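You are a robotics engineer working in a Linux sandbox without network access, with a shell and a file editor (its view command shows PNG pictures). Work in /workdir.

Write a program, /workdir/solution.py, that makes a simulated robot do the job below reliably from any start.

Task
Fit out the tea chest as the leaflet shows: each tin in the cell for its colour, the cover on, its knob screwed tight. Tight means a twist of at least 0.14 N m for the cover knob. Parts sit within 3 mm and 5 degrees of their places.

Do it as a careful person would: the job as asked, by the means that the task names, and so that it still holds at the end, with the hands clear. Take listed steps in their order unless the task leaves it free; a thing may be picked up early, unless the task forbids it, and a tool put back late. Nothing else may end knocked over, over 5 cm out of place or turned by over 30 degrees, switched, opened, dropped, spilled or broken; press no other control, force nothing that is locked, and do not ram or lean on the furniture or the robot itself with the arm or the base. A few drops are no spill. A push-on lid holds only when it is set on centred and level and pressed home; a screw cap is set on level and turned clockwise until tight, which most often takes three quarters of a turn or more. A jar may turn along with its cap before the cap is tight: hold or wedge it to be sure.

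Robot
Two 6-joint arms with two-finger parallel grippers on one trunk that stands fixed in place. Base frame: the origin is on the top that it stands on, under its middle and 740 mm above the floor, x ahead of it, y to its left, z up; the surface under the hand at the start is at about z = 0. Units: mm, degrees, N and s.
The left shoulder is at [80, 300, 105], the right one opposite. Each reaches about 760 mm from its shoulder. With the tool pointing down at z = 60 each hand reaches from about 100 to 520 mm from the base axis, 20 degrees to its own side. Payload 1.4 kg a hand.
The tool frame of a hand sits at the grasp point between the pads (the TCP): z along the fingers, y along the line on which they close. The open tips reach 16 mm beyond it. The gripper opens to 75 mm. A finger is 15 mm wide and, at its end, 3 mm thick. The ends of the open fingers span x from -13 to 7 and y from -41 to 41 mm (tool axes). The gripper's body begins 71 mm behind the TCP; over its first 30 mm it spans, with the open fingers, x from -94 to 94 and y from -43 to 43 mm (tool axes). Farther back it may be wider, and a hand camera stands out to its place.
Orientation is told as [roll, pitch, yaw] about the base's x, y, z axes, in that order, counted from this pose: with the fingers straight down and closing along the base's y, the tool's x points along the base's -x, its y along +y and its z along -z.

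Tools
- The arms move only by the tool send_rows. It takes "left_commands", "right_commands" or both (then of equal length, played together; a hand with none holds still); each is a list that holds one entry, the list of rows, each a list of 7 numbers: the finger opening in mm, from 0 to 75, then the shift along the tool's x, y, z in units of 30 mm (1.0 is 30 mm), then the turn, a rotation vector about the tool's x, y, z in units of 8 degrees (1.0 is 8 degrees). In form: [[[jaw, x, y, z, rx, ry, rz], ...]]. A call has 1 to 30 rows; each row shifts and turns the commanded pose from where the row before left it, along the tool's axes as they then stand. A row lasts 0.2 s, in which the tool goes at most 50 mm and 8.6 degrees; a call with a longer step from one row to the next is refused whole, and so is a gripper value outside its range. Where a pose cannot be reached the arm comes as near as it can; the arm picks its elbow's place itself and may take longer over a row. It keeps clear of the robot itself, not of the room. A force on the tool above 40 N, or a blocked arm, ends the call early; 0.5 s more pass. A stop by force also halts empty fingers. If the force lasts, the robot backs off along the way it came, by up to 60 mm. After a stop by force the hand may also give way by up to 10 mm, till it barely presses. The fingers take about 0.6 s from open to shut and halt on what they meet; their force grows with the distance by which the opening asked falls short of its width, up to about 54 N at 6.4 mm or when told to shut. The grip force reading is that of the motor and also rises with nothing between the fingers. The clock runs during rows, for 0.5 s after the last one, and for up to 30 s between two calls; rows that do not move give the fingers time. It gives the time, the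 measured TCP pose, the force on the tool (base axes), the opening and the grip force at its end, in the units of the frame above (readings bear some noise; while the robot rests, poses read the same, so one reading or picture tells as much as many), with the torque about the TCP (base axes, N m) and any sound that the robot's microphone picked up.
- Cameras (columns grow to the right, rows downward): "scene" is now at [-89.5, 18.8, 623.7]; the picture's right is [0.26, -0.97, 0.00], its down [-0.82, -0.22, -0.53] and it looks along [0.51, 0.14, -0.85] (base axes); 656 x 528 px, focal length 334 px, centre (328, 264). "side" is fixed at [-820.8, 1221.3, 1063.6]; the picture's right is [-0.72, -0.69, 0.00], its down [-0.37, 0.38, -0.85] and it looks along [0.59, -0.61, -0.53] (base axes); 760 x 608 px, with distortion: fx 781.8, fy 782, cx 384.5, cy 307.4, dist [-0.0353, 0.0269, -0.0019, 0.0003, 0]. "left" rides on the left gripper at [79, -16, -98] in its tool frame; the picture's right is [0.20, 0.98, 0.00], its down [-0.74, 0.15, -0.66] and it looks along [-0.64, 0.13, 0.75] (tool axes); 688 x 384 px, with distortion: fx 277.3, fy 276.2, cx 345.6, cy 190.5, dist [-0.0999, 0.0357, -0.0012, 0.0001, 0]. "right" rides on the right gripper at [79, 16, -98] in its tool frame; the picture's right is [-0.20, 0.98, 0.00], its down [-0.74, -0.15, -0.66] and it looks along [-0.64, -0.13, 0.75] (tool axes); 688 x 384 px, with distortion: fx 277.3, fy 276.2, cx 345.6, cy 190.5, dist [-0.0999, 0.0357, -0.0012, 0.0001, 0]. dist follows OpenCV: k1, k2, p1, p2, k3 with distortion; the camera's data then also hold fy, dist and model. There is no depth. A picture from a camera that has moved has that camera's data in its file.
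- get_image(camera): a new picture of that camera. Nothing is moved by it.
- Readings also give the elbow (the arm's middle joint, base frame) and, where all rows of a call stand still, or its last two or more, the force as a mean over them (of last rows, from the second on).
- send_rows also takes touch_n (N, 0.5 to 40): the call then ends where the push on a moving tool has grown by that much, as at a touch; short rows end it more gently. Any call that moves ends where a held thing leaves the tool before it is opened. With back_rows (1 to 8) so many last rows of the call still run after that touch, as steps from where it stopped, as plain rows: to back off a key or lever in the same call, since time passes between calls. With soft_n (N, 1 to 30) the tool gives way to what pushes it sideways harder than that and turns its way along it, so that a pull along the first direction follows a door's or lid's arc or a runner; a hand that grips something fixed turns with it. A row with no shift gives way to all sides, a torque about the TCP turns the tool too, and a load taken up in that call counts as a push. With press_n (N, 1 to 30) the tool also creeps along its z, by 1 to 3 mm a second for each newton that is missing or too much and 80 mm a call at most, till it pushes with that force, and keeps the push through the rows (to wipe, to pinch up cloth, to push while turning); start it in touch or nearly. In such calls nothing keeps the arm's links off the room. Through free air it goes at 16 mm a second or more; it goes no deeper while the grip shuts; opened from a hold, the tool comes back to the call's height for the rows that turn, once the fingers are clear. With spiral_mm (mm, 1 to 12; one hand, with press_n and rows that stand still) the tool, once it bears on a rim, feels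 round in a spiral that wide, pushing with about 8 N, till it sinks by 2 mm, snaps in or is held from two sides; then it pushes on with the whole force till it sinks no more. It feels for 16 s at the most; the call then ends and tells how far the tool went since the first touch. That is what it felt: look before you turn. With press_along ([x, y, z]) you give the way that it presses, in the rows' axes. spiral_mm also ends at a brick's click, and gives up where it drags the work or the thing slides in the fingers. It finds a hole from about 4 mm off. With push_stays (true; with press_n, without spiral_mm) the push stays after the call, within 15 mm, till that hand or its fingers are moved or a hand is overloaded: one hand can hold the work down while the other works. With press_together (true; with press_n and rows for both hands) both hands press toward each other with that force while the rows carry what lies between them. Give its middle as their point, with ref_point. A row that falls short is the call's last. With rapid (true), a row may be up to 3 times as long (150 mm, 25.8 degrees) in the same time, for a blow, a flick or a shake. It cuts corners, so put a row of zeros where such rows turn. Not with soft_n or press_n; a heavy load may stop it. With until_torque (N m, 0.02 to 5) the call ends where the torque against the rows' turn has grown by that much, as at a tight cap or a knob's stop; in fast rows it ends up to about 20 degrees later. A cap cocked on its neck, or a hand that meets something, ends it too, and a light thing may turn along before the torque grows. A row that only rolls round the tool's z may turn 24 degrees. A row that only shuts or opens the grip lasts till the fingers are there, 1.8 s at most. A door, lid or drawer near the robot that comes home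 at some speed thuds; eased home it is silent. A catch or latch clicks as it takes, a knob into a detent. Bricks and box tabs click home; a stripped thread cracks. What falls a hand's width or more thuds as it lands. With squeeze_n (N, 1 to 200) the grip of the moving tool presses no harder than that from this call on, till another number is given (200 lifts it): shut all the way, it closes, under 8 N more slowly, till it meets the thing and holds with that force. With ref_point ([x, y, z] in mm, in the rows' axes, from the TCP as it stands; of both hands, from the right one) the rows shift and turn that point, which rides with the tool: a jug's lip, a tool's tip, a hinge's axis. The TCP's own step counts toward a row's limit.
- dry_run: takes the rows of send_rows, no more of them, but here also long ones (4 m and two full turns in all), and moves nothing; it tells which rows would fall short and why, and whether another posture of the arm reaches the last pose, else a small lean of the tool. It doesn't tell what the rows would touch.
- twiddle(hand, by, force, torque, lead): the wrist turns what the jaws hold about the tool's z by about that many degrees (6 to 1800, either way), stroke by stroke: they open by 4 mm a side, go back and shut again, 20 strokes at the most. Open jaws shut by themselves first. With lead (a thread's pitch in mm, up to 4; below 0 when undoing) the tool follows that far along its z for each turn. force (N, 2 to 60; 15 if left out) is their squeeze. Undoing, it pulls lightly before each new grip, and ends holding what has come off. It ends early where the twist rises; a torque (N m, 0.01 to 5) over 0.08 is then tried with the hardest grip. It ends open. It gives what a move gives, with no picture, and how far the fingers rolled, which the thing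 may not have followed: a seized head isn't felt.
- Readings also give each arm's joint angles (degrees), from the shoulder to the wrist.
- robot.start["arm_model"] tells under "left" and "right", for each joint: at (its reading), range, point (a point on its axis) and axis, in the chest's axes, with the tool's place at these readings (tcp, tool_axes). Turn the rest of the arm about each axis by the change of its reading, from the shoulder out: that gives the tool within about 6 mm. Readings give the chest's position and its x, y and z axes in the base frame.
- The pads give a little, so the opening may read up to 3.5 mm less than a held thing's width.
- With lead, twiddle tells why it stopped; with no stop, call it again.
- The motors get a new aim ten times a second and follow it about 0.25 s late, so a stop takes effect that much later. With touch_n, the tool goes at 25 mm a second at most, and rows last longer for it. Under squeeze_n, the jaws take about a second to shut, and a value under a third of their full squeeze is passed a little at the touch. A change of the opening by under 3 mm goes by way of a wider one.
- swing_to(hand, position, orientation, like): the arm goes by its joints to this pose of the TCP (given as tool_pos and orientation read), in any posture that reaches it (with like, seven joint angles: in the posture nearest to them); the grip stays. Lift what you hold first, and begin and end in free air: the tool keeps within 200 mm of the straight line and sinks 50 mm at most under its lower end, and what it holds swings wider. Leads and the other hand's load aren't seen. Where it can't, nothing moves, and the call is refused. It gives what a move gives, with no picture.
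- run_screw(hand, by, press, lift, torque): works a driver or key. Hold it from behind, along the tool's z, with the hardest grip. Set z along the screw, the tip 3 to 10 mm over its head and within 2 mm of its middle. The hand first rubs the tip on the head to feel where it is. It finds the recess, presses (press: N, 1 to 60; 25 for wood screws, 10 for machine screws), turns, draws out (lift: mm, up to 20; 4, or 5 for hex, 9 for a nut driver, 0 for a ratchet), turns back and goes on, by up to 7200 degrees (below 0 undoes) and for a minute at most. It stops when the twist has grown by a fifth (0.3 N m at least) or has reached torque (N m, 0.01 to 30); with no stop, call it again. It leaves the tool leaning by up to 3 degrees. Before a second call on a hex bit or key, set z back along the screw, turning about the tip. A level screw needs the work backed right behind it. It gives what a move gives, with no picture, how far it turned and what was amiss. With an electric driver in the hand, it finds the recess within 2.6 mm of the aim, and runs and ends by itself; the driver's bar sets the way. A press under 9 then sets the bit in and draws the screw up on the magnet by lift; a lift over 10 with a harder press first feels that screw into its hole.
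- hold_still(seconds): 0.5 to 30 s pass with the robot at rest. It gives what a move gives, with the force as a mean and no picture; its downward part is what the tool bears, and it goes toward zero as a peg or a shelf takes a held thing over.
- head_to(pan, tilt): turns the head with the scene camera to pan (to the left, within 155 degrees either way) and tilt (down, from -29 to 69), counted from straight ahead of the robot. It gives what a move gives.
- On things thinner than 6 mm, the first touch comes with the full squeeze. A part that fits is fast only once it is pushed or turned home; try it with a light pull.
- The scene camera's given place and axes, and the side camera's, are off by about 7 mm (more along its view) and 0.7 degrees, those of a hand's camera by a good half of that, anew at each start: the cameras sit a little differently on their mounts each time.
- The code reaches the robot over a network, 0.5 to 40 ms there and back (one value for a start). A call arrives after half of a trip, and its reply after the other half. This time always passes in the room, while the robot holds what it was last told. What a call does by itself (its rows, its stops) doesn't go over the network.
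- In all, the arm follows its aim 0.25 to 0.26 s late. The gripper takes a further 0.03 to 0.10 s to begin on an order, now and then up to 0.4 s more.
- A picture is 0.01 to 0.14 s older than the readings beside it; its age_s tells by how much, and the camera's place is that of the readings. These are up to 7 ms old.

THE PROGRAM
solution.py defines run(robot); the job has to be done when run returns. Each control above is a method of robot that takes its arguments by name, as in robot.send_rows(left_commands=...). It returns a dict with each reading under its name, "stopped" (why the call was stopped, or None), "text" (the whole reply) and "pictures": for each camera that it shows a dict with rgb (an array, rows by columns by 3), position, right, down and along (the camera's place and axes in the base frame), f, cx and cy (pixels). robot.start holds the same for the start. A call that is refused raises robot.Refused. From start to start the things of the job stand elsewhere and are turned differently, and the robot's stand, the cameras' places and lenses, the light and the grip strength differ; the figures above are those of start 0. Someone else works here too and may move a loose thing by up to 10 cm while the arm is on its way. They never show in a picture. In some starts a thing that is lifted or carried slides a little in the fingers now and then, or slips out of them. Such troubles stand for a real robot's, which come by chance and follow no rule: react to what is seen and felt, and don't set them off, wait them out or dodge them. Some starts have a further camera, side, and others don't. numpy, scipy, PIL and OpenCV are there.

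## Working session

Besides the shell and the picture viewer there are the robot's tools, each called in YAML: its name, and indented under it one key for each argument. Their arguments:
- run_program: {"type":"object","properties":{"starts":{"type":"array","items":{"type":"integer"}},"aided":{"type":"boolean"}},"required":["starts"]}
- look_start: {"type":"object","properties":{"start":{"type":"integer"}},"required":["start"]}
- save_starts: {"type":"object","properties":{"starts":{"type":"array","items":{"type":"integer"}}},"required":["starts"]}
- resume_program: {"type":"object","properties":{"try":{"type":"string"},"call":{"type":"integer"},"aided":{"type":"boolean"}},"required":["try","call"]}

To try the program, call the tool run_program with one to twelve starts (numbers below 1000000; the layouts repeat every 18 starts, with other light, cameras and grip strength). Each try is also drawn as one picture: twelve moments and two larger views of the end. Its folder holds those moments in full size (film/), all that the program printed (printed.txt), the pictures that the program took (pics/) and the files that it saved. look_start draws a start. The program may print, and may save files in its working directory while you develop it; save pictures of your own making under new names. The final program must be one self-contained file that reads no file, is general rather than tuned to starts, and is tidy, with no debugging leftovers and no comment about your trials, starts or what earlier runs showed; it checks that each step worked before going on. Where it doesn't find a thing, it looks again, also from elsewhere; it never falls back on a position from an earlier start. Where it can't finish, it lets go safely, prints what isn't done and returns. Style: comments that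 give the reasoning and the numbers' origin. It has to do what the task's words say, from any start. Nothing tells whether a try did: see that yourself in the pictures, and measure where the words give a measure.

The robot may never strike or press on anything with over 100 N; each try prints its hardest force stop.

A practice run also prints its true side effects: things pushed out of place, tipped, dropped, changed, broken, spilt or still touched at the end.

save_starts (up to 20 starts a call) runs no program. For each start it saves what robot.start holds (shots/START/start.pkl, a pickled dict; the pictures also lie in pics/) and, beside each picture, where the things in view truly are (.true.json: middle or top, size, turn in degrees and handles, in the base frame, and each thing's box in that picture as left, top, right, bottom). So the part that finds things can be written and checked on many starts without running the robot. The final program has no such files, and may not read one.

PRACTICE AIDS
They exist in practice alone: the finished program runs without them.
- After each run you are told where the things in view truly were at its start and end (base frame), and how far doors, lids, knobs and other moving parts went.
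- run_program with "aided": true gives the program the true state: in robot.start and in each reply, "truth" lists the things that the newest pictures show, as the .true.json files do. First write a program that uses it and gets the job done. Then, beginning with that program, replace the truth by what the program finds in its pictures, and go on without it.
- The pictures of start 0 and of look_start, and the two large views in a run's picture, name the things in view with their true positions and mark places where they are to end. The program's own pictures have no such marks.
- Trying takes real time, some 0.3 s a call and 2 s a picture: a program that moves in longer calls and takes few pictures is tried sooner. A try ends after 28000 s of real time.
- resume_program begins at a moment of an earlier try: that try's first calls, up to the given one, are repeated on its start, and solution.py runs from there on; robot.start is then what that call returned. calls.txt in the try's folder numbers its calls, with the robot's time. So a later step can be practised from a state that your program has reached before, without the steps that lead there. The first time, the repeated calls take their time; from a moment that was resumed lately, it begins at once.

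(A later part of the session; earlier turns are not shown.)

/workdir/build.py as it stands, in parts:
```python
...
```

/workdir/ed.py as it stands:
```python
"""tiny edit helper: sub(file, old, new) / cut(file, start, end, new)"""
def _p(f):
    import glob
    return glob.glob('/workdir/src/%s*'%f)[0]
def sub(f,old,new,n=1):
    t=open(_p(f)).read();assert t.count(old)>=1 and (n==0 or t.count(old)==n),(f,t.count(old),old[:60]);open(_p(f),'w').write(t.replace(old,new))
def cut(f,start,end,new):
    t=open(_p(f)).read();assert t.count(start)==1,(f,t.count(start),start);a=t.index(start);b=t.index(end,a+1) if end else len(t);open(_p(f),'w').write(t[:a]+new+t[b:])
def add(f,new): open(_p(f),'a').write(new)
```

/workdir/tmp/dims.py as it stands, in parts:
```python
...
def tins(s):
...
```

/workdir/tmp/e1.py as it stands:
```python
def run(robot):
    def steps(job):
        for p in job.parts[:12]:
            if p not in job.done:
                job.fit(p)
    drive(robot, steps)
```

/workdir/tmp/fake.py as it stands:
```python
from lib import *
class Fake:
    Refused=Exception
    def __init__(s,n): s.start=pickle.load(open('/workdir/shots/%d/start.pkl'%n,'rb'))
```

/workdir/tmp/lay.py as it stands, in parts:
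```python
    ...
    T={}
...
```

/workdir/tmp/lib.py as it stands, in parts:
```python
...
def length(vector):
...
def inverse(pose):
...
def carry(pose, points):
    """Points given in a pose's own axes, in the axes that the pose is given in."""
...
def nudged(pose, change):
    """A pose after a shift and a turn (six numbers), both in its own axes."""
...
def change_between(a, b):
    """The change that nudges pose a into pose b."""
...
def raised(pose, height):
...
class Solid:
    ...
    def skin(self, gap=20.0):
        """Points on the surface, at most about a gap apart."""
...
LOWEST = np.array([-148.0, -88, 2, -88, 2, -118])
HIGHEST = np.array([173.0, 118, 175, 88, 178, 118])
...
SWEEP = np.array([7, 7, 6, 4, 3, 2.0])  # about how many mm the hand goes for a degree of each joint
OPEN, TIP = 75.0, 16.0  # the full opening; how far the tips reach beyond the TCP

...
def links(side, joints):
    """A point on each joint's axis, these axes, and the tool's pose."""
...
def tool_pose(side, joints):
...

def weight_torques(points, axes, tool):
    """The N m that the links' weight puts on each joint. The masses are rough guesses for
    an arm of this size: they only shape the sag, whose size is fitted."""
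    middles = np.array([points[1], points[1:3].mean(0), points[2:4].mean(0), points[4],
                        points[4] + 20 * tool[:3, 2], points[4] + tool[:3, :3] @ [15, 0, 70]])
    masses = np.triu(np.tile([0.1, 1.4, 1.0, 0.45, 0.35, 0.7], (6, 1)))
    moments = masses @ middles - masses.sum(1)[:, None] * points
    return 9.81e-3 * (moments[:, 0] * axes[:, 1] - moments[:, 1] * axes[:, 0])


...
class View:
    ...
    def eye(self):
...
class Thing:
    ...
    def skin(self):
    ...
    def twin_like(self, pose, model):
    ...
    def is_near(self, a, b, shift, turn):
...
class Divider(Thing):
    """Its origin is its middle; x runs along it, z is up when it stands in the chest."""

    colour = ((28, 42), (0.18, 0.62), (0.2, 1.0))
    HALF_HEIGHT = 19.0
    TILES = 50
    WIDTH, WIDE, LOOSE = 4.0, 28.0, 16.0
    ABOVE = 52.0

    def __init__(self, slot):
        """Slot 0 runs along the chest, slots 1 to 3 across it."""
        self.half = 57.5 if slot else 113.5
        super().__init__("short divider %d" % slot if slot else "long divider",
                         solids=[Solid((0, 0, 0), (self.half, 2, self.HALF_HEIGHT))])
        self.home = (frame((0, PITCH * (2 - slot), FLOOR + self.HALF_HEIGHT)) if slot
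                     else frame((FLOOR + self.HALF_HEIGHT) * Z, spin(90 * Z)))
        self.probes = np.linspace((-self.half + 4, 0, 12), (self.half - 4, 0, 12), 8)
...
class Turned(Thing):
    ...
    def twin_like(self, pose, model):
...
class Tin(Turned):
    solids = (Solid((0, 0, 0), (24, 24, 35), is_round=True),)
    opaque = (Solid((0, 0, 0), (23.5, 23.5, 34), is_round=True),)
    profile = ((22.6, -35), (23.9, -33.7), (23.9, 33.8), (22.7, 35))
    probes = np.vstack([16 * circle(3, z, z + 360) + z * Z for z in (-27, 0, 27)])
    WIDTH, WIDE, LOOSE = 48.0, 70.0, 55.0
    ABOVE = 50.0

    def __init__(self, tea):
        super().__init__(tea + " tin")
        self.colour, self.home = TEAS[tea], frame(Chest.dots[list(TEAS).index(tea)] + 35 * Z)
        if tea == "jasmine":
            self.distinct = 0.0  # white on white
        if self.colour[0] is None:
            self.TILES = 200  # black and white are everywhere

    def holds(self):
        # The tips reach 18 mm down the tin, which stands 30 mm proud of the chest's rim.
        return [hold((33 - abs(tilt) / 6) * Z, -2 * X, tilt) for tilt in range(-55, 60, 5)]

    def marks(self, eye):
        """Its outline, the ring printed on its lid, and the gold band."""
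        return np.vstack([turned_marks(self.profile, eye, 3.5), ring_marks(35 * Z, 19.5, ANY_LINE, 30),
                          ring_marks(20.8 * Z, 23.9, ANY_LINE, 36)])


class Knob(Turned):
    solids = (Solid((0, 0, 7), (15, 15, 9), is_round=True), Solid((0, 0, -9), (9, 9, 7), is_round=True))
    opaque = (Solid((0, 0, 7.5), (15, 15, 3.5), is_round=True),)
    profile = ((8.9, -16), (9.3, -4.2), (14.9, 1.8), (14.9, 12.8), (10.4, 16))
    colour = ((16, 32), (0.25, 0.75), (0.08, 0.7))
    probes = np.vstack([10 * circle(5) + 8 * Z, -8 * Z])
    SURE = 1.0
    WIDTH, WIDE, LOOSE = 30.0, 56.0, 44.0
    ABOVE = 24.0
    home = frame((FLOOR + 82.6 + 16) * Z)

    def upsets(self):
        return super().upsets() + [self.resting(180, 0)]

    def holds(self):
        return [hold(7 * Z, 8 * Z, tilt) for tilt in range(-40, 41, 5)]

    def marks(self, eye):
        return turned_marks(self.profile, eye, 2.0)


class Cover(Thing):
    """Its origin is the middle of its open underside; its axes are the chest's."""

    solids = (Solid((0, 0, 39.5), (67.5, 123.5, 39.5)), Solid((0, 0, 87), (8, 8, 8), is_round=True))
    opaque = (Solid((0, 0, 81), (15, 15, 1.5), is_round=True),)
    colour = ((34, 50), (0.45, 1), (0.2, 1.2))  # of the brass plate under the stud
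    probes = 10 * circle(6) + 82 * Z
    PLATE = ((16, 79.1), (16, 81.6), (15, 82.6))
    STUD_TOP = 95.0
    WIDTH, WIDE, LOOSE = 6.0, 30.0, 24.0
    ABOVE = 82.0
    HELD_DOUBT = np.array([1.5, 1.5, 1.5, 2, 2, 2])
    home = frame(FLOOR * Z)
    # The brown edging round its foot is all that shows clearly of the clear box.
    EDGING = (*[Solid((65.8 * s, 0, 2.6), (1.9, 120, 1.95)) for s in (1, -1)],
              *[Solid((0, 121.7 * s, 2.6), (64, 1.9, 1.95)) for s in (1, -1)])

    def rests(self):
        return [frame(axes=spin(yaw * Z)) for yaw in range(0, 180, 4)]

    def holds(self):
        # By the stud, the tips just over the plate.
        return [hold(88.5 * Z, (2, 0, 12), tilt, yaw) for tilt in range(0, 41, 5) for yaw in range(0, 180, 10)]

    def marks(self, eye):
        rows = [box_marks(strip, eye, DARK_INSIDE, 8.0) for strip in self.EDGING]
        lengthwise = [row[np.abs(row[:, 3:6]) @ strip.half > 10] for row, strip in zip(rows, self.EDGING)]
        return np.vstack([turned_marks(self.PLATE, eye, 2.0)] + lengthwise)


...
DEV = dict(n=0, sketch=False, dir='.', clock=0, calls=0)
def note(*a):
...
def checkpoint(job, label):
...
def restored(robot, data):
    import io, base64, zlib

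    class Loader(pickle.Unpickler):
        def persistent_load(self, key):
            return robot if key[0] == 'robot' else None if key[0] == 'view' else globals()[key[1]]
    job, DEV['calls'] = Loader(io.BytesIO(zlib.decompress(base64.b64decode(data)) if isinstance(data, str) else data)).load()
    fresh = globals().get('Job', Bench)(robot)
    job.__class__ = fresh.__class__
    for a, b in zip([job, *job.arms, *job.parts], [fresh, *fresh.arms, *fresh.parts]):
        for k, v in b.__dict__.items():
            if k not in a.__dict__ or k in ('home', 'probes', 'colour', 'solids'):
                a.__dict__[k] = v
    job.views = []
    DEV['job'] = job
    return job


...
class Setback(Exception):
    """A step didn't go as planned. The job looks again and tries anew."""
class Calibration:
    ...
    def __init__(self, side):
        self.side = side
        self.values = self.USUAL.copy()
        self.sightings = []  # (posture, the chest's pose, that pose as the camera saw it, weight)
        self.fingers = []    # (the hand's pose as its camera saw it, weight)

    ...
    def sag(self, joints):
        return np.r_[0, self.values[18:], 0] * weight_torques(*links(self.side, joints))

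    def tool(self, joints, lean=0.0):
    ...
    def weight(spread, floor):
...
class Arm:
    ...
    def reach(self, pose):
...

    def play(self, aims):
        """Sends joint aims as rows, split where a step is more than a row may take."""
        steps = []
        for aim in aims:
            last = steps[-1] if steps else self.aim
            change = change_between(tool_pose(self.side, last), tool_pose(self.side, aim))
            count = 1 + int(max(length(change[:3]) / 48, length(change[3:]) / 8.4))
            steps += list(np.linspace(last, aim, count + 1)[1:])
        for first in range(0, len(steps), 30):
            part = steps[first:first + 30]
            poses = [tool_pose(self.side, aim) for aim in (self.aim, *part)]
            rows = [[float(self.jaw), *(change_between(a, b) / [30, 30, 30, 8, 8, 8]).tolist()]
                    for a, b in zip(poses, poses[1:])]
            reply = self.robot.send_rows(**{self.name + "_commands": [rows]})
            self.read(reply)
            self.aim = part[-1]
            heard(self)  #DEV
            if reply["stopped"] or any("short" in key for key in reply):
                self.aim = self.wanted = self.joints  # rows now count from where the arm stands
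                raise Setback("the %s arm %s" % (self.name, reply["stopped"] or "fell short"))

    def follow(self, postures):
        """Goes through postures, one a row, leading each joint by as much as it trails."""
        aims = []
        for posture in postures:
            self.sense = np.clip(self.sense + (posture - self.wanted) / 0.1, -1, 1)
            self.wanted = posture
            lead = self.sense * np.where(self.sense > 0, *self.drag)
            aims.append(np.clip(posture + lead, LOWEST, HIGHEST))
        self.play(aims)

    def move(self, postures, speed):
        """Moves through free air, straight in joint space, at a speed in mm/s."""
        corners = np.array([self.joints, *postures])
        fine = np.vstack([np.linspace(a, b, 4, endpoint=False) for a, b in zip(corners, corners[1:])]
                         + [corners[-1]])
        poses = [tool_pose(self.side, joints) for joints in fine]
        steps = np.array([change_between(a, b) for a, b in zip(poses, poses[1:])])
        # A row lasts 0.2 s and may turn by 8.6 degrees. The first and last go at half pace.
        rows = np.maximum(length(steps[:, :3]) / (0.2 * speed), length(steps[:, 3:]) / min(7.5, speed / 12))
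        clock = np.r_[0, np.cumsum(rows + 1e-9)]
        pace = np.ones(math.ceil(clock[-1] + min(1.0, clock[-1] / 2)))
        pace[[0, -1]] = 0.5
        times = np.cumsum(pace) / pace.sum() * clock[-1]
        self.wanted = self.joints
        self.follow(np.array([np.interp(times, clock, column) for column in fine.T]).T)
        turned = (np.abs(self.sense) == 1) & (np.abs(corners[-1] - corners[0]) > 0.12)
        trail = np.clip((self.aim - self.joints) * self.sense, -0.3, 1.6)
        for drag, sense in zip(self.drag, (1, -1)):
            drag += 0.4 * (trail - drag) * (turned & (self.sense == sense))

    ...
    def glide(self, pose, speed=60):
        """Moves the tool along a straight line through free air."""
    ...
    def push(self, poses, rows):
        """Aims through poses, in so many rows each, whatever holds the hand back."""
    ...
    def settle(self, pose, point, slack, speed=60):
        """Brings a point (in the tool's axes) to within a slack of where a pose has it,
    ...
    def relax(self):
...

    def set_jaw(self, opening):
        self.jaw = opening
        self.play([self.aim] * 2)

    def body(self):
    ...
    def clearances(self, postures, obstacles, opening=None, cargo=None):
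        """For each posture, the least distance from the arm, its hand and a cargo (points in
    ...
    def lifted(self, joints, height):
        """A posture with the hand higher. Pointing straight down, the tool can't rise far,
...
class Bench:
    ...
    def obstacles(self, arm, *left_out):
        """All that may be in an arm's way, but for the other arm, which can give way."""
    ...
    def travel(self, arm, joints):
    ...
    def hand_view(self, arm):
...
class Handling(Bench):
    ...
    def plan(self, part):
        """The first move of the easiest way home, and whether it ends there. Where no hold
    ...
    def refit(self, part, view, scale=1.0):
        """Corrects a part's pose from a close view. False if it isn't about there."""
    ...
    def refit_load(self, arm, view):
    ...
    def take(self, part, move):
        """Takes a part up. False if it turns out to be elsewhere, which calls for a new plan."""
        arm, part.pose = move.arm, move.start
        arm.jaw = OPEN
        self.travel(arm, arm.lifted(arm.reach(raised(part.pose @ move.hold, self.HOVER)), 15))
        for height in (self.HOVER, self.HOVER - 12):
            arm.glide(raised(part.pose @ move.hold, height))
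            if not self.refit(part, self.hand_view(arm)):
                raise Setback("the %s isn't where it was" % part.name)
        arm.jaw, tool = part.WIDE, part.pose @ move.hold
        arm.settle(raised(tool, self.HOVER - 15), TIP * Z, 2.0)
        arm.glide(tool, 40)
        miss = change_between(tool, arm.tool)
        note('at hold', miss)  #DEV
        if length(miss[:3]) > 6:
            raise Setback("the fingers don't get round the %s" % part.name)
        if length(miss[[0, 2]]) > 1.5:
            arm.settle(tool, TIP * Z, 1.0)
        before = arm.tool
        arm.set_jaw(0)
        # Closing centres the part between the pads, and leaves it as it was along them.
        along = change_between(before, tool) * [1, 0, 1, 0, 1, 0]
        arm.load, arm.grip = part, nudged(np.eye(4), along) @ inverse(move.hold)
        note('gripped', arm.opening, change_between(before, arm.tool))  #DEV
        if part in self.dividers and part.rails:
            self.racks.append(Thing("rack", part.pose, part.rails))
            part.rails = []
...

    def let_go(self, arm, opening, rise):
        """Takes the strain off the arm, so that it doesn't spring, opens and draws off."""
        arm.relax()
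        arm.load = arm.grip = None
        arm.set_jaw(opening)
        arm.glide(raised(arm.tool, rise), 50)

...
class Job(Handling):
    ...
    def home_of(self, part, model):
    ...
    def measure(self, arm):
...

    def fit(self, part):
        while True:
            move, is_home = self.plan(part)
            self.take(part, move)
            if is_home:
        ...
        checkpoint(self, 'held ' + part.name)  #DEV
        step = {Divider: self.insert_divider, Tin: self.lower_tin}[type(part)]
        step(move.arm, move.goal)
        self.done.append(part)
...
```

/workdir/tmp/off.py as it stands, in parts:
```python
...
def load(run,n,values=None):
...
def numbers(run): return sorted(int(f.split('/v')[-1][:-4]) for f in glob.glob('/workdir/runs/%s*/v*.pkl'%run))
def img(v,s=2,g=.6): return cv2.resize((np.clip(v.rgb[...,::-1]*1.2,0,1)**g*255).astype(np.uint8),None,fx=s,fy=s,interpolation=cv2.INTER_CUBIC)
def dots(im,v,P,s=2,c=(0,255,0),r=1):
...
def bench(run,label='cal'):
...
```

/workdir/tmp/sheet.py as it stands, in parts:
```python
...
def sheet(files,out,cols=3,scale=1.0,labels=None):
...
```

```bash
cd /workdir && ./lg 012 held | head -150
```

```text
[119 160] CHECKPOINT held long divider real 9 cpu 1
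[123 164] load long divider [-0.1 0.17 -0.14 0.06 0.68 0.04] 22 0.76 [0.93 0.29 2.04 0.21 0.89 0.15] w 3.0
[123 164] chest [-0.19 1.32 0.14 0.29 -0.06 0.1] 182 0.97 [0.07 0.1 0.09 0.07 0.13 0.04]
[124 165] settled 0 [-0.65 0.45 -2.06] [-0.03 -0.15 0.1]
[124 165] state [-11.6 0.6 46.1 1.1 68.1] F [0.7 -0.3 1.1]
[127 167] settled 2 [0.77 0.18 0.27] [-0.05 -0.17 -0.1]
[127 167] state [-9.8 -0.8 30.7 -1.1 53.9] F [-1.9 1.2 -0.3]
[128 169] state [0 -0.3 31.7 -1.2 56.7] F [-1 1.4 -0.]
[129 170] state [-0.1 1.2 30.6 -0.1 56.6] F [-0.3 -1.5 -0.6]
[130 172] state [-0.4 -0.4 32 -1.1 60.3] F [-1.2 2.7 0.8]
[131 173] state [0.1 1.2 30.7 0.7 55.7] F [-0.6 -1.3 -0.9]
[131 173] state [0.1 1.2 30.7 0.7 55.7] F [-0.6 -1.3 -0.9]
[132 174] state [0.4 1.3 30.6 1.5 48.1] F [0.8 -0.5 -1.8]
[133 175] state [0.8 1.5 30.3 1.5 38.5] F [0.9 -1.5 -1.8]
[134 177] state [0.9 1.2 30.2 1.8 32.9] F [1.4 -2.4 -2.4]
[135 178] state [0.5 0.9 30.5 -0.4 30.6] F [-0.5 -0.1 -0.9]
[136 179] state [1 1.1 30.4 2 28.9] F [-0.2 -1 -0.4]
[137 181] state [0.6 0.8 30.5 1.1 28.] F [-0.8 -0.1 0.5]
[137 181] state [0.6 0.8 30.5 1.1 28.] F [-0.8 -0.1 0.5]
[137 181] state [0.6 0.8 30.5 1.1 28.] F [-0.8 -0.1 0.5]
[138 182] state [0.3 0.9 19.8 1.8 19.5] F [-2 2.1 -0.5]
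[139 183] state [0.4 1.1 8.1 1.8 7.3] F [-0.8 -1 0.7]
[140 184] state [-0.4 1 -0.4 1.5 -0.7] F [1 0.5 2.7]
[141 185] state [-0.7 1 -1.5 1.8 -0.9] F [-2.3 2.2 8.8]
[141 185] state [-0.7 1 -1.5 1.8 -0.9] F [-2.3 2.2 8.8]
[141 185] state [-0.7 1 -1.5 1.8 -0.9] F [-2.3 2.2 8.8]
[144 189] CHECKPOINT long divider real 34 cpu 2
[144 189] plan short divider 1 10 15 3.4
[144 189] -> left home 3.4 tilt 5 [35.39 0 19.94] [-3 -2 125 61 94 86.] [38 20 95 64 91 38.]
[149 197] refit short divider 1 [1.55 -0.43 0.38 -0.7 0.13 0.38] 96 merit 0.92 share 0.92 exposed 1.00
[152 199] refit short divider 1 [-0.24 0.06 -0.29 0.49 0.31 -0.21] 79 merit 1.00 share 1.00 exposed 1.00
[153 201] settled 0 [0.1 0.15 0.51] [0.15 -0.34 -0.08]
[154 202] at hold [-0.2 0.03 1.12 -0.07 0.15 -0.07]
[155 203] gripped 3.2 [0.29 0.03 1.01 0.13 0.02 0.12]
[156 205] CHECKPOINT held short divider 1 real 45 cpu 3
[160 211] load short divider 1 [1.08 -0.21 0.8 -0.08 -2.18 -0.05] 28 0.97 [0.81 0.25 1.61 0.2 0.91 0.17] w 3.2
[160 211] chest [1.66 -1.17 -0.83 0.08 -0.11 -0.04] 219 0.96 [0.07 0.06 0.07 0.06 0.07 0.05]
[161 212] settled 0 [0.24 -1.48 0.59] [0.06 -0.57 -0.38]
[161 212] state [-11.8 -1.5 43.4 -2.2 64.1] F [-2.5 1.9 0.9]
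[163 214] settled 1 [-0.35 -0.71 0.71] [0.02 -0.06 -0.11]
[163 214] state [-10.3 -0.7 30.3 -0.9 53.] F [-1 1 0.7]
[164 215] state [-0.4 0.1 31.7 -0.3 56.] F [-4.7 1.2 0.8]
[165 216] state [-0.3 0.9 31.7 0.6 56.4] F [2 -3.3 -1.5]
[166 218] state [-0.2 -0.5 32.3 -0.7 57.5] F [-1.6 1.4 0.5]
[167 219] state [-0.2 1.2 31.4 1.1 56.] F [-0.6 -1.8 0.1]
[167 219] state [-0.2 1.2 31.4 1.1 56.] F [-0.6 -1.8 0.1]
[168 220] state [0.2 0.9 31.2 1.4 46.6] F [1.9 -1.8 -1.5]
[169 221] state [1 0.3 30.8 0.3 36.3] F [0.2 -0.9 0.2]
[170 223] state [1.4 -0 31.1 1.2 32.3] F [1.8 -0.8 -0.9]
[171 224] state [1 0.4 30.5 -1.3 30.1] F [1.1 -1.4 -1.3]
[172 226] state [1.9 0.1 30.8 2 28.] F [1.8 -1.1 -1.2]
[173 227] state [1.5 0.1 30.8 0.8 26.] F [2.1 -1.6 -2.6]
[173 227] state [1.5 0.1 30.8 0.8 26.] F [2.1 -1.6 -2.6]
[173 227] state [1.5 0.1 30.8 0.8 26.] F [2.1 -1.6 -2.6]
[174 228] state [0.3 -0.5 20.3 0 19.7] F [-2.2 1.5 0.5]
[175 229] state [0.4 -0.4 12.1 -0 11.7] F [-0.2 -0.3 0.9]
[176 230] state [0.6 -0 4.6 0.3 4.3] F [-0.1 -0.2 2.1]
[177 231] state [1.2 0 0.7 0.6 0.8] F [0.5 -0 5.9]
[177 231] state [1.2 0 0.7 0.6 0.8] F [0.5 -0 5.9]
[177 231] state [1.2 0 0.7 0.6 0.8] F [0.5 -0 5.9]
[180 235] CHECKPOINT short divider 1 real 76 cpu 3
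[180 235] plan short divider 2 8 16 5.8
[180 235] -> left home 5.8 tilt 5 [35.39 0 19.94] [-2 7 115 61 94 87.] [44 29 83 67 91 44.]
[184 241] refit short divider 2 [-3.5 -0.37 -0.14 -1 0.08 0.4] 103 merit 0.99 share 0.99 exposed 1.00
[187 243] refit short divider 2 [0.07 -0.57 -0.22 -0.5 -0.12 0.15] 102 merit 0.98 share 0.98 exposed 1.00
[196 257] settled 7 [-24.31 9.61 -28.35] [3.15 7.5 0.07]
[197 259] at hold [4.66 -21.75 -49.63 8.71 3.34 -0.71]
[197 259] Traceback (most recent call last):
 File "solution.py", line 1073, in drive
 steps(job)
 ~~~~~^^^^^
 File "solution.py", line 1911, in steps
 job.fit(p)
 ~~~~~~~^^^
 File "solution.py", line 1896, in fit
 self.take(part, move)
 ~~~~~~~~~^^^^^^^^^^^^
 File "solution.py", line 1761, in take

[197 259] END real 97 cpu 4
```

View /workdir/tmp/s.jpg

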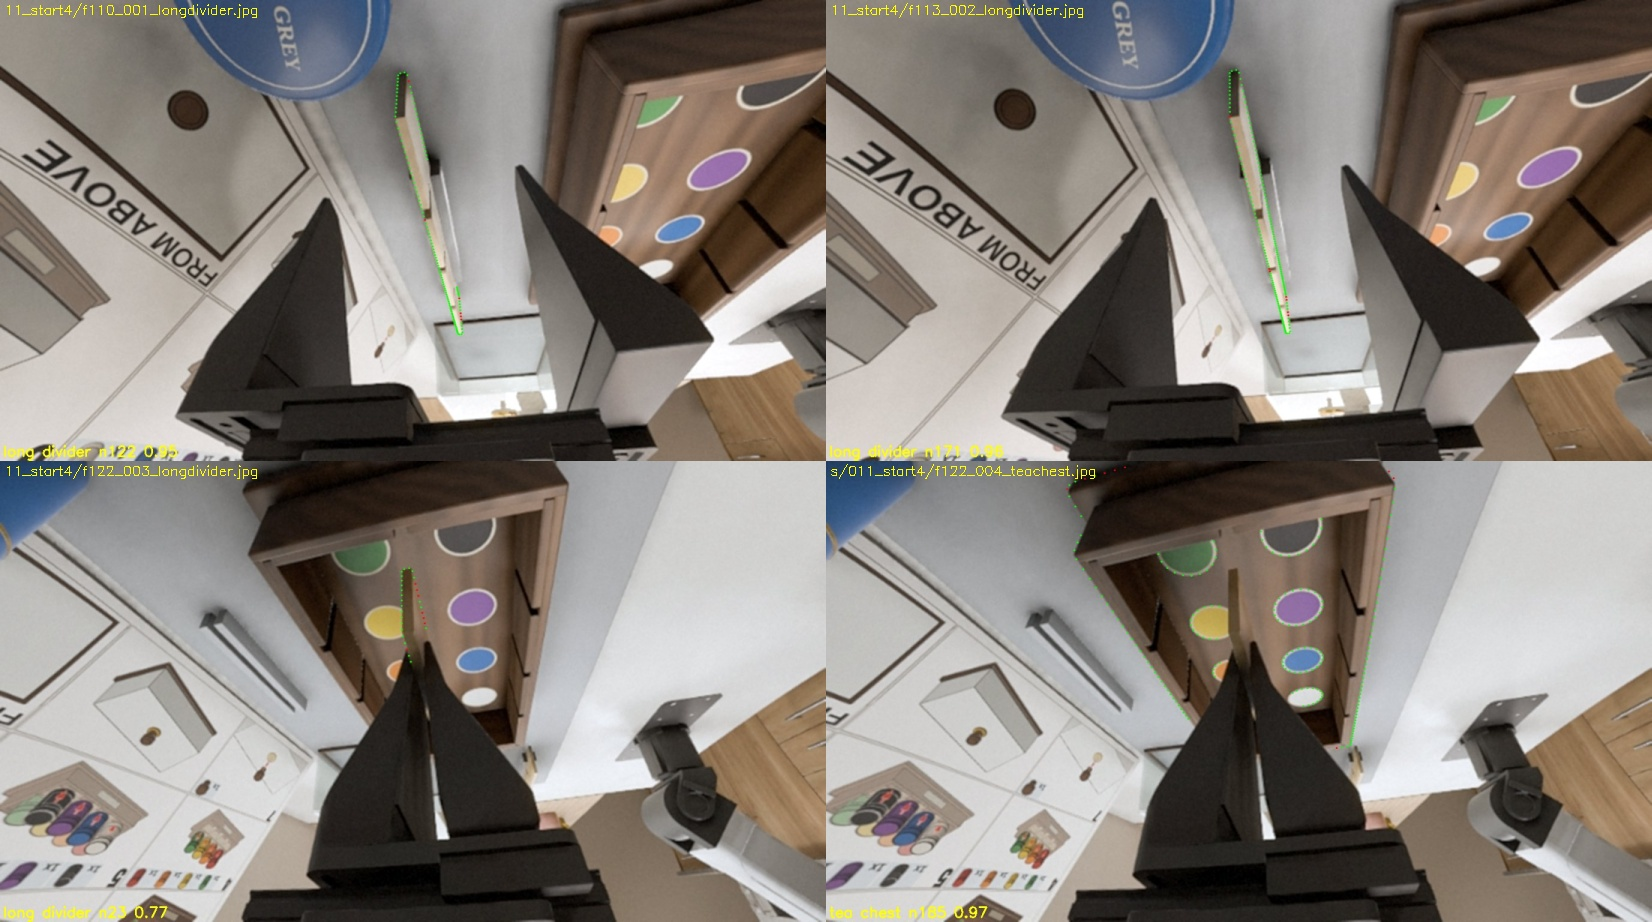

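```bash
cd /workdir && python3 - <<'E'
from ed import *
# load weight
sub('20','''def weight_torques(points, axes, tool):''','''def load_torques(points, axes, tool, load):
    """The N m on each joint of a load, given as its middle in the tool's axes and its weight."""
    arms = carry(tool, load[:3]) - points
    return 1e-3 * load[3] * (arms[:, 0] * axes[:, 1] - arms[:, 1] * axes[:, 0])


def weight_torques(points, axes, tool):''')
sub('20',"OPEN, TIP =","STIFFNESS = np.radians([80, 80, 80, 10, 10, 10])  # of the joints, N m a degree, from force and lag\nOPEN, TIP =")
sub('50',"        return np.r_[0, self.values[18:], 0] * weight_torques(*links(self.side, joints))\n","        chain = links(self.side, joints)\n        return np.r_[0, self.values[18:], 0] * (weight_torques(*chain) + load_torques(*chain, self.load))\n")
sub('50',"        self.values = self.USUAL.copy()\n","        self.values, self.load = self.USUAL.copy(), np.zeros(4)\n")
sub('45',"zip([job, *job.arms, *job.parts], [fresh, *fresh.arms, *fresh.parts])","zip(*[[j, *j.arms, *j.parts, *[a.calibration for a in j.arms]] for j in (job, fresh)])")
sub('50',"np.clip(posture + lead, LOWEST, HIGHEST)","np.clip(posture + lead - self.droop(posture), LOWEST, HIGHEST)")
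sub('50','''    def follow(self''','''    def droop(self, posture):
        """By how much the load pulls the joints off their aims."""
        return load_torques(*links(self.side, posture), self.calibration.load) / STIFFNESS

    def bear(self, load, grip=None):
        self.load, self.grip = load, grip
        self.calibration.load = np.r_[carry(grip, load.solids[0].middle), load.WEIGHT] if load else np.zeros(4)

    def follow(self''')
sub('50','''        turned = (np.abs''','''        if length(tool_pose(self.side, self.joints)[:3, 3] - poses[-1][:3, 3]) > 14:
            self.relax()
            raise Setback("something holds the %s arm back" % self.name)
        turned = (np.abs''')
sub('50',"np.clip((self.aim - self.joints) * self.sense","np.clip((self.aim + self.droop(self.joints) - self.joints) * self.sense")
sub('50',"def play(self, aims):","def play(self, aims, **how):")
sub('50','''[rows]})''','''[rows]}, **how)''')
sub('50','''    def set_jaw(self, opening):
        self.jaw = opening
        self.play([self.aim] * 2)
''','''    def set_jaw(self, opening, **how):
        self.jaw = opening
        self.play([self.aim] * 2, **how)
''')
sub('70',"arm.load, arm.grip = part, nudged(np.eye(4), along) @ inverse(move.hold)","arm.bear(part, nudged(np.eye(4), along) @ inverse(move.hold))")
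sub('70',"        arm.load = arm.grip = None\n","        arm.bear(None)\n")
sub('40',"    ABOVE = 52.0\n","    ABOVE, WEIGHT = 52.0, 0.15\n")
sub('40',"    ABOVE = 50.0\n","    ABOVE, WEIGHT = 50.0, 0.7\n")
sub('40',"    ABOVE = 24.0\n","    ABOVE, WEIGHT = 30.0, 0.1\n")
sub('40',"    ABOVE = 82.0\n","    ABOVE, WEIGHT = 82.0, 3.2\n")
cut('70',"        arm.jaw = OPEN\n","        arm.jaw, tool = part.WIDE","""        hover = arm.reach(raised(part.pose @ move.hold, self.HOVER))
        # The wider the fingers are open, the less of the part they hide.
        openings = np.linspace(OPEN, part.WIDE, 5)
        gaps = [arm.clearances([hover], self.obstacles(arm, part), opening)[0] for opening in openings]
        arm.jaw = openings[np.minimum(gaps, 14).argmax()]
        self.travel(arm, arm.lifted(hover, 20))
        for _ in range(3):
            expected = part.pose
            arm.glide(raised(part.pose @ move.hold, self.HOVER))
            if not self.refit(part, self.hand_view(arm)):
                raise Setback("the %s isn't where it was" % part.name)
            if part.is_near(part.pose, expected, 4, 4):
                break
""")
sub('80','''    def fit(self, part):''','''    def lower_cover(self, arm, home):
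        cover = arm.load
        self.travel(arm, arm.reach(raised(home @ inverse(arm.grip), cover.ABOVE)))
        self.measure(arm)
        arm.settle(raised(self.home_of(cover, home) @ inverse(arm.grip), 76), arm.grip[:3, 3], 3)
        for _ in range(6):
            arm.glide(raised(self.home_of(cover, home) @ inverse(arm.grip), 50), 40)
            self.measure(arm)
            home = self.home_of(cover, home)
            tool = home @ inverse(arm.grip)
            arm.settle(raised(tool, 44), arm.grip[:3, 3], 0.6)
            arm.push([raised(tool, 28)], 6)
            miss = change_between(home, cover.pose)
            note('   cover', miss, arm.force)  #DEV
            if miss[2] < 33:
                break
        else:
            raise Setback("the cover doesn't go over the chest")
        arm.push([raised(tool, -12)], 8)
        note('   cover', change_between(home, cover.pose), arm.force)  #DEV
        self.let_go(arm, cover.LOOSE, 32)

    def screw_knob(self, arm, home):
        knob, cover = arm.load, self.cover
        self.travel(arm, arm.reach(raised(home @ inverse(arm.grip), knob.ABOVE)))
        view = self.hand_view(arm)
        self.refit_load(arm, view)
        self.refit(cover, view)
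        home = knob.twin_like(cover.pose @ inverse(cover.home) @ knob.home, home)
        tool, foot = home @ inverse(arm.grip), carry(arm.grip, -16 * Z)
        arm.settle(raised(tool, 16), foot, 0.6)
        for h in (10, 4, -2):
            arm.push([raised(tool, h)], 3)
            note('   knob', change_between(home, knob.pose), arm.force)  #DEV
        self.home = home
        checkpoint(self, 'on stud')  #DEV
        self.hand_view(arm)

    def fit(self, part):''')
sub('80',"Tin: self.lower_tin}","Tin: self.lower_tin, Cover: self.lower_cover, Knob: self.screw_knob}")
sub('80','''        while True:
            move, is_home = self.plan(part)''','''        while not any(arm.load for arm in self.arms):
            move, is_home = self.plan(part)
            self.move = move''')
sub('80',"step(move.arm, move.goal)","step(self.move.arm, self.move.goal)")
E
sed -i 's/parts\[:12\]/parts/' tmp/e1.py; ls runs/012_start4/*.pk; head -3 runs/012_start4/calls.txt; tail -1 runs/012_start4/calls.txt; ./build.py tmp/e1.py runs/012_start4/ck_180*.pk
```

```text
runs/012_start4/ck_119_heldlongdivider.pk
runs/012_start4/ck_144_longdivider.pk
runs/012_start4/ck_156_heldshortdivider1.pk
runs/012_start4/ck_180_shortdivider1.pk
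1 2.0 s send_rows
2 3.9 s send_rows
3 5.0 s head_to
197 259.0 s send_rows
```

resume_program:
  try: "012_start4"
  call: 180

```text
start 4: the program ran to its end; ended at 235 s after 0 calls; force stops 0; side effects: none; picture: runs/013_start4/film.png
truly, at the start (base frame, mm): long divider middle [478.0, 15.0, 27.0], turned -90.0 degrees; short divider middle [248.0, 315.0, 27.0], turned -90.0 degrees; short divider middle [293.0, 315.0, 27.0], turned -90.0 degrees; short divider middle [338.0, 315.0, 27.0], turned -90.0 degrees; breakfast tea tin middle [252.0, -454.0, 35.0], turned 116.0 degrees; ginger tea tin middle [248.0, -205.0, 43.0], turned -147.0 degrees; lemon tea tin middle [262.0, -359.0, 43.0], turned -37.0 degrees; mint tea tin middle [73.0, -116.0, 35.0], turned -175.0 degrees; jasmine tea tin middle [174.0, -160.0, 35.0], turned -28.0 degrees; earl grey tea tin middle [491.0, -151.0, 43.0], turned 75.0 degrees; berry tea tin middle [466.0, -349.0, 43.0], turned 16.0 degrees; assam tea tin middle [353.0, -267.0, 43.0], turned -106.0 degrees; chest cover middle [443.0, 307.0, 56.0], turned -90.0 degrees; cover knob middle [159.0, -116.0, 16.0], turned 15.0 degrees; prep board middle [363.0, 15.0, 11.0], turned -90.0 degrees; tea chest middle [338.0, 15.0, 33.0], turned -90.0 degrees
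truly, at the end (base frame, mm): long divider middle [338.0, 15.0, 37.0], turned -90.0 degrees; short divider middle [248.0, 315.0, 27.0], turned -90.0 degrees; short divider middle [338.0, 71.0, 37.0], turned 180.0 degrees; short divider middle [338.0, 315.0, 27.0], turned -90.0 degrees; breakfast tea tin middle [252.0, -454.0, 35.0], turned 116.0 degrees; ginger tea tin middle [248.0, -205.0, 43.0], turned -147.0 degrees; lemon tea tin middle [262.0, -359.0, 43.0], turned -37.0 degrees; mint tea tin middle [73.0, -116.0, 35.0], turned -175.0 degrees; jasmine tea tin middle [174.0, -160.0, 35.0], turned -28.0 degrees; earl grey tea tin middle [491.0, -151.0, 43.0], turned 75.0 degrees; berry tea tin middle [466.0, -349.0, 43.0], turned 16.0 degrees; assam tea tin middle [353.0, -267.0, 43.0], turned -106.0 degrees; chest cover middle [443.0, 307.0, 56.0], turned -90.0 degrees; cover knob middle [159.0, -116.0, 16.0], turned 15.0 degrees; tea chest middle [338.0, 15.0, 33.0], turned -90.0 degrees; prep board middle [363.0, 15.0, 11.0], turned -90.0 degrees
```

```bash
cd /workdir && ./lg 013 . 150 | grep -v state | head -150
```

```text
[180 0] Traceback (most recent call last):
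 File "solution.py", line 1074, in drive
 job = restored(robot, SAVED)
 File "solution.py", line 1055, in restored
 fresh = globals().get('Job', Bench)(robot)
 File "solution.py", line 1406, in __init__
 head = np.(robot.start["pictures"]["scene"]["position"])
 ~~~~~~~~~~~~~~~~~~~~~~~^^^^^^^^^
KeyError: 'scene'

[180 0] END real 0 cpu 1
```

```bash
cd /workdir && python3 - <<'E'
from ed import *
sub('45',"    fresh = globals()","    robot.start.setdefault('pictures', {}).setdefault('scene', dict(position=[-90, 0, 620]))\n    fresh = globals()")
E
./build.py tmp/e1.py runs/012_start4/ck_180*.pk
```

```text
(no output)
```

resume_program:
  try: "012_start4"
  call: 180

```text
start 4: the program ran to its end; ended at 459 s after 158 calls; force stops 0; side effects: none; picture: runs/014_start4/film.png
truly, at the start (base frame, mm): long divider middle [478.0, 15.0, 27.0], turned -90.0 degrees; short divider middle [248.0, 315.0, 27.0], turned -90.0 degrees; short divider middle [293.0, 315.0, 27.0], turned -90.0 degrees; short divider middle [338.0, 315.0, 27.0], turned -90.0 degrees; breakfast tea tin middle [252.0, -454.0, 35.0], turned 116.0 degrees; ginger tea tin middle [248.0, -205.0, 43.0], turned -147.0 degrees; lemon tea tin middle [262.0, -359.0, 43.0], turned -37.0 degrees; mint tea tin middle [73.0, -116.0, 35.0], turned -175.0 degrees; jasmine tea tin middle [174.0, -160.0, 35.0], turned -28.0 degrees; earl grey tea tin middle [491.0, -151.0, 43.0], turned 75.0 degrees; berry tea tin middle [466.0, -349.0, 43.0], turned 16.0 degrees; assam tea tin middle [353.0, -267.0, 43.0], turned -106.0 degrees; chest cover middle [443.0, 307.0, 56.0], turned -90.0 degrees; cover knob middle [159.0, -116.0, 16.0], turned 15.0 degrees; prep board middle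 [363.0, 15.0, 11.0], turned -90.0 degrees; tea chest middle [338.0, 15.0, 33.0], turned -90.0 degrees
truly, at the end (base frame, mm): long divider middle [338.0, 15.0, 37.0], turned -90.0 degrees; short divider middle [338.0, -42.0, 37.0], turned -180.0 degrees; short divider middle [338.0, 71.0, 37.0], turned 180.0 degrees; short divider middle [338.0, 15.0, 37.0], turned -180.0 degrees; breakfast tea tin middle [366.0, 98.0, 53.0], turned 73.0 degrees; ginger tea tin middle [365.0, 42.0, 53.0], turned -58.0 degrees; lemon tea tin middle [365.0, -13.0, 53.0], turned 79.0 degrees; mint tea tin middle [365.0, -69.0, 53.0], turned 73.0 degrees; jasmine tea tin middle [146.0, -231.0, 35.0], turned -27.0 degrees; earl grey tea tin middle [491.0, -151.0, 43.0], turned 75.0 degrees; berry tea tin middle [466.0, -349.0, 43.0], turned 16.0 degrees; assam tea tin middle [353.0, -267.0, 43.0], turned -106.0 degrees; chest cover middle [443.0, 307.0, 56.0], turned -90.0 degrees; cover knob middle [159.0, -116.0, 16.0], turned 15.0 degrees; tea chest middle [338.0, 15.0, 33.0], turned -90.0 degrees; prep board middle [363.0, 15.0, 11.0], turned -90.0 degrees
```

```bash
cd /workdir && ./lg 014 . 150 | grep -v state | head -150
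```

```text
[180 0] plan short divider 2 8 16 5.8
[180 0] -> left home 5.8 tilt 5 [35.39 0 19.94] [-2 7 115 61 94 87.] [44 29 83 67 91 44.]
[184 241] refit short divider 2 [-2.2 -0.6 0.38 -0.98 0.39 0.35] 100 merit 0.96 share 0.96 exposed 1.00
[185 242] settled 0 [0.17 1.4 0.78] [0.02 0.13 0.47]
[186 243] at hold [1.06 0.89 0.02 -0.15 0.02 0.02]
[187 244] gripped 3.0 [0.23 -1.39 0.23 0.29 -0.11 -0.03]
[188 246] CHECKPOINT held short divider 2 real 9 cpu 1
[192 252] load short divider 2 [0.24 -0.14 1.18 0.08 0.39 -0.07] 24 0.86 [0.79 0.26 1.66 0.21 0.92 0.18] w 3.0
[192 252] chest [0.42 0.04 -0.48 0.12 -0.21 0.11] 253 0.93 [0.06 0.05 0.06 0.05 0.06 0.05]
[193 253] settled 0 [1.21 -0.37 -0.7] [0.06 0.02 0.21]
[195 255] settled 1 [0.32 -0.27 0.24] [-0.13 -0.13 0.12]
[212 276] CHECKPOINT short divider 2 real 41 cpu 2
[212 276] plan short divider 3 10 15 4.6
[212 276] -> left home 4.6 tilt 10 [36.78 0 19.76] [2 -13 134 63 98 92.] [51 35 72 69 96 50.]
[216 282] refit short divider 3 [-7.79 0.43 0.25 -1.22 0.2 0.08] 99 merit 0.95 share 0.95 exposed 1.00
[219 283] refit short divider 3 [-0.35 -0.04 0.22 0.55 0.13 -0.18] 73 merit 0.91 share 0.91 exposed 1.00
[220 284] settled 0 [0.08 0.52 -1.36] [0.09 -0.2 0.21]
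[221 286] at hold [0.4 0.49 -0.21 -0.15 0.09 -0.1]
[222 287] gripped 3.0 [-0.18 -1.5 0.85 0.38 0.01 -0.16]
[223 289] CHECKPOINT held short divider 3 real 51 cpu 2
[227 294] load short divider 3 [0.08 -0.37 1.33 -0.03 0.89 -0.11] 27 0.93 [0.86 0.25 1.62 0.21 0.97 0.17] w 3.0
[227 294] chest [-0.77 -0.17 -0.55 -0.08 -0.02 -0.06] 244 0.91 [0.07 0.05 0.06 0.04 0.07 0.04]
[228 296] settled 0 [-1.19 -0.13 -2.65] [0.1 0.51 -0.13]
[230 297] settled 1 [0.24 0.16 0.43] [-0.12 -0.21 0.06]
[247 319] CHECKPOINT short divider 3 real 86 cpu 3
[247 319] plan breakfast tin 23 37 5.1
[247 319] -> right home 5.1 tilt 15 [1.93 0 31.02] [-59 -6 126 57 78 86.] [62 42 60 70 103 -111.]
[251 327] refit breakfast tin [-0.41 1.31 -0.89 1.22 0.38 0.] 83 merit 0.66 share 0.66 exposed 1.00
[252 328] settled 0 [-0.05 1.54 -0.43] [0.15 0.09 0.16]
[253 329] at hold [-0.58 0.55 -0.36 -0.09 -0.02 0.05]
[254 331] gripped 46.7 [-0.12 -0.38 0.34 0.07 -0.03 0.02]
[255 333] CHECKPOINT held breakfast tin real 98 cpu 5
[261 348] load breakfast tin [1.85 0.46 1.56 0.9 -2.74 -0.] 95 0.93 [0.09 0.05 0.15 0.1 0.11 0.2] w 46.7
[261 348] chest [-1.23 -0.22 -0.29 -0.1 0.16 -0.21] 299 0.97 [0.05 0.07 0.11 0.05 0.09 0.03]
[262 350] settled 0 [0.67 -0.07 0.59] [0.07 0.27 -0.02]
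[263 351] tin [0.63 -0.48 24.39]
[264 353] tin [0.91 -0.62 0.83]
[267 356] CHECKPOINT breakfast tin real 123 cpu 6
[267 356] plan ginger tin 30 32 4.7
[267 356] -> right home 4.7 tilt 15 [1.93 0 29.98] [27 -18 130 54 98 38.] [48 38 61 66 81 -28.]
[271 366] refit ginger tin [-0.57 -0 -0.1 -0.02 0.5 0.] 114 merit 0.89 share 0.89 exposed 1.00
[272 367] settled 0 [0.2 -0.42 -1.44] [-0.28 -0.06 0.06]
[273 368] at hold [1.38 -0.2 1.03 0.21 0.59 0.14]
[274 369] settled 0 [-0.44 -0.03 -0.61] [-0.18 0.28 0.02]
[275 371] gripped 46.7 [-0.13 -0.31 0.1 0.06 -0.12 0.]
[276 372] CHECKPOINT held ginger tin real 135 cpu 8
[280 378] load ginger tin [-0.35 0.1 0.27 -0.18 0.19 0.] 89 0.85 [0.12 0.05 0.13 0.09 0.12 0.2] w 46.7
[280 378] chest [0.82 1.02 -0.79 0.26 0.19 0.13] 133 0.85 [0.08 0.15 0.18 0.09 0.12 0.07]
[283 380] settled 2 [-0.7 -0.02 -1.56] [0 0.12 -0.04]
[284 381] tin [-0.02 -0.78 22.73]
[285 383] tin [-0.35 -1.17 0.53]
[288 386] CHECKPOINT ginger tin real 148 cpu 9
[288 386] plan lemon tin 23 30 4.0
[288 386] -> right home 4.0 tilt 10 [1.97 0 30.99] [-18 -14 127 56 92 16.] [44 32 71 67 83 -37.]
[292 394] refit lemon tin [0.24 0.22 -0.22 0.1 0.46 0.] 124 merit 0.97 share 0.97 exposed 1.00
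[293 395] settled 0 [1.67 -0.15 -0.74] [-0.17 -0.16 -0.03]
[294 397] at hold [1 -0.13 0.34 -0.01 0.33 0.02]
[295 398] gripped 46.5 [0.37 0.17 1.01 0.12 0.29 -0.12]
[296 400] CHECKPOINT held lemon tin real 160 cpu 11
[300 406] load lemon tin [-0.91 0.15 1.04 -0.15 0.33 0.] 80 0.82 [0.12 0.05 0.14 0.09 0.11 0.2] w 46.5
[300 406] chest [-1.05 -0.78 -0.05 0.58 0.14 -0.02] 145 0.81 [0.09 0.14 0.15 0.08 0.13 0.06]
[304 410] settled 3 [-0.24 -0.72 -0.83] [-0.15 0.1 -0.02]
[305 411] tin [0.7 0.37 25.53]
[306 412] tin [0.51 0.58 -0.04]
[309 416] CHECKPOINT lemon tin real 176 cpu 11
[309 416] plan mint tin 45 29 3.5
[309 416] -> right home 3.5 tilt 0 [2 0 33.] [80 -11 127 63 89 40.] [31 22 88 69 89 101.]
[313 423] refit mint tin [-0.56 -0.35 -0.34 -0.49 0.41 0.] 101 merit 0.78 share 0.78 exposed 1.00
[314 424] settled 0 [0.71 -0.47 -1.39] [-0.02 -0.04 -0.21]
[315 425] at hold [0.45 0.4 1.58 0.19 0.5 -0.43]
[317 427] settled 1 [0.1 0.34 1.74] [-0.26 0.03 0.02]
[318 428] gripped 46.7 [0.11 -1.01 0.49 -0.02 -0.03 0.49]
[319 430] CHECKPOINT held mint tin real 186 cpu 14
[323 436] load mint tin [-0.67 0.28 0.29 0.13 -0.01 -0.] 95 0.96 [0.1 0.04 0.13 0.09 0.11 0.2] w 46.7
[323 436] chest [-0.33 -0.33 0.22 0.17 0.13 0.] 96 0.81 [0.13 0.13 0.26 0.14 0.15 0.09]
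[326 438] settled 2 [0.5 -0.17 0.93] [-0.08 -0.08 -0.19]
[327 440] tin [-0.51 -1.17 25.63]
[328 441] tin [-0.19 -0.37 -0.75]
[331 445] CHECKPOINT mint tin real 199 cpu 14
[331 445] plan jasmine tin 42 41 4.6
[331 445] -> left home 4.6 tilt 15 [1.93 0 29.98] [74 43 58 66 88 3.] [37 10 103 58 97 34.]
[338 459] refit jasmine tin [-0.23 -2.09 2.82 0.29 -1.79 -0.] 16 merit 0.13 share 0.13 exposed 0.95
[338 459] Traceback (most recent call last):
 File "solution.py", line 1081, in drive
 steps(job)
 ~~~~~^^^^^
 File "solution.py", line 1977, in steps
 job.fit(p)
 ~~~~~~~^^^
 File "solution.py", line 1962, in fit
 self.take(part, move)
 ~~~~~~~~~^^^^^^^^^^^^
 File "solution.py", line 1779, in take
 raise Setback("the %s isn't where it was" % part.name)
<run_path>.Setback: the jasmine tin isn't where it was

[338 459] END real 209 cpu 17
```

```bash
cd /workdir/tmp && ../build.py lib && python3 - <<'E'
from off import *
run='014_start4';N=numbers(run);ims=[]
job,c=bench(run,'minttin');p=job.tins[4]
for n in N[-8:]:
    v=load(run,n);im=img(v,1,.9);dots(im,v,carry(p.pose,p.skin()),1);dots(im,v,carry(p.pose,p.skin())+[-28,-71,0],1,(0,0,255));ims.append(im)
sheet(ims,'s.jpg',3,.7,[str(n) for n in N[-8:]])
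E
```

```text
(no output)
```

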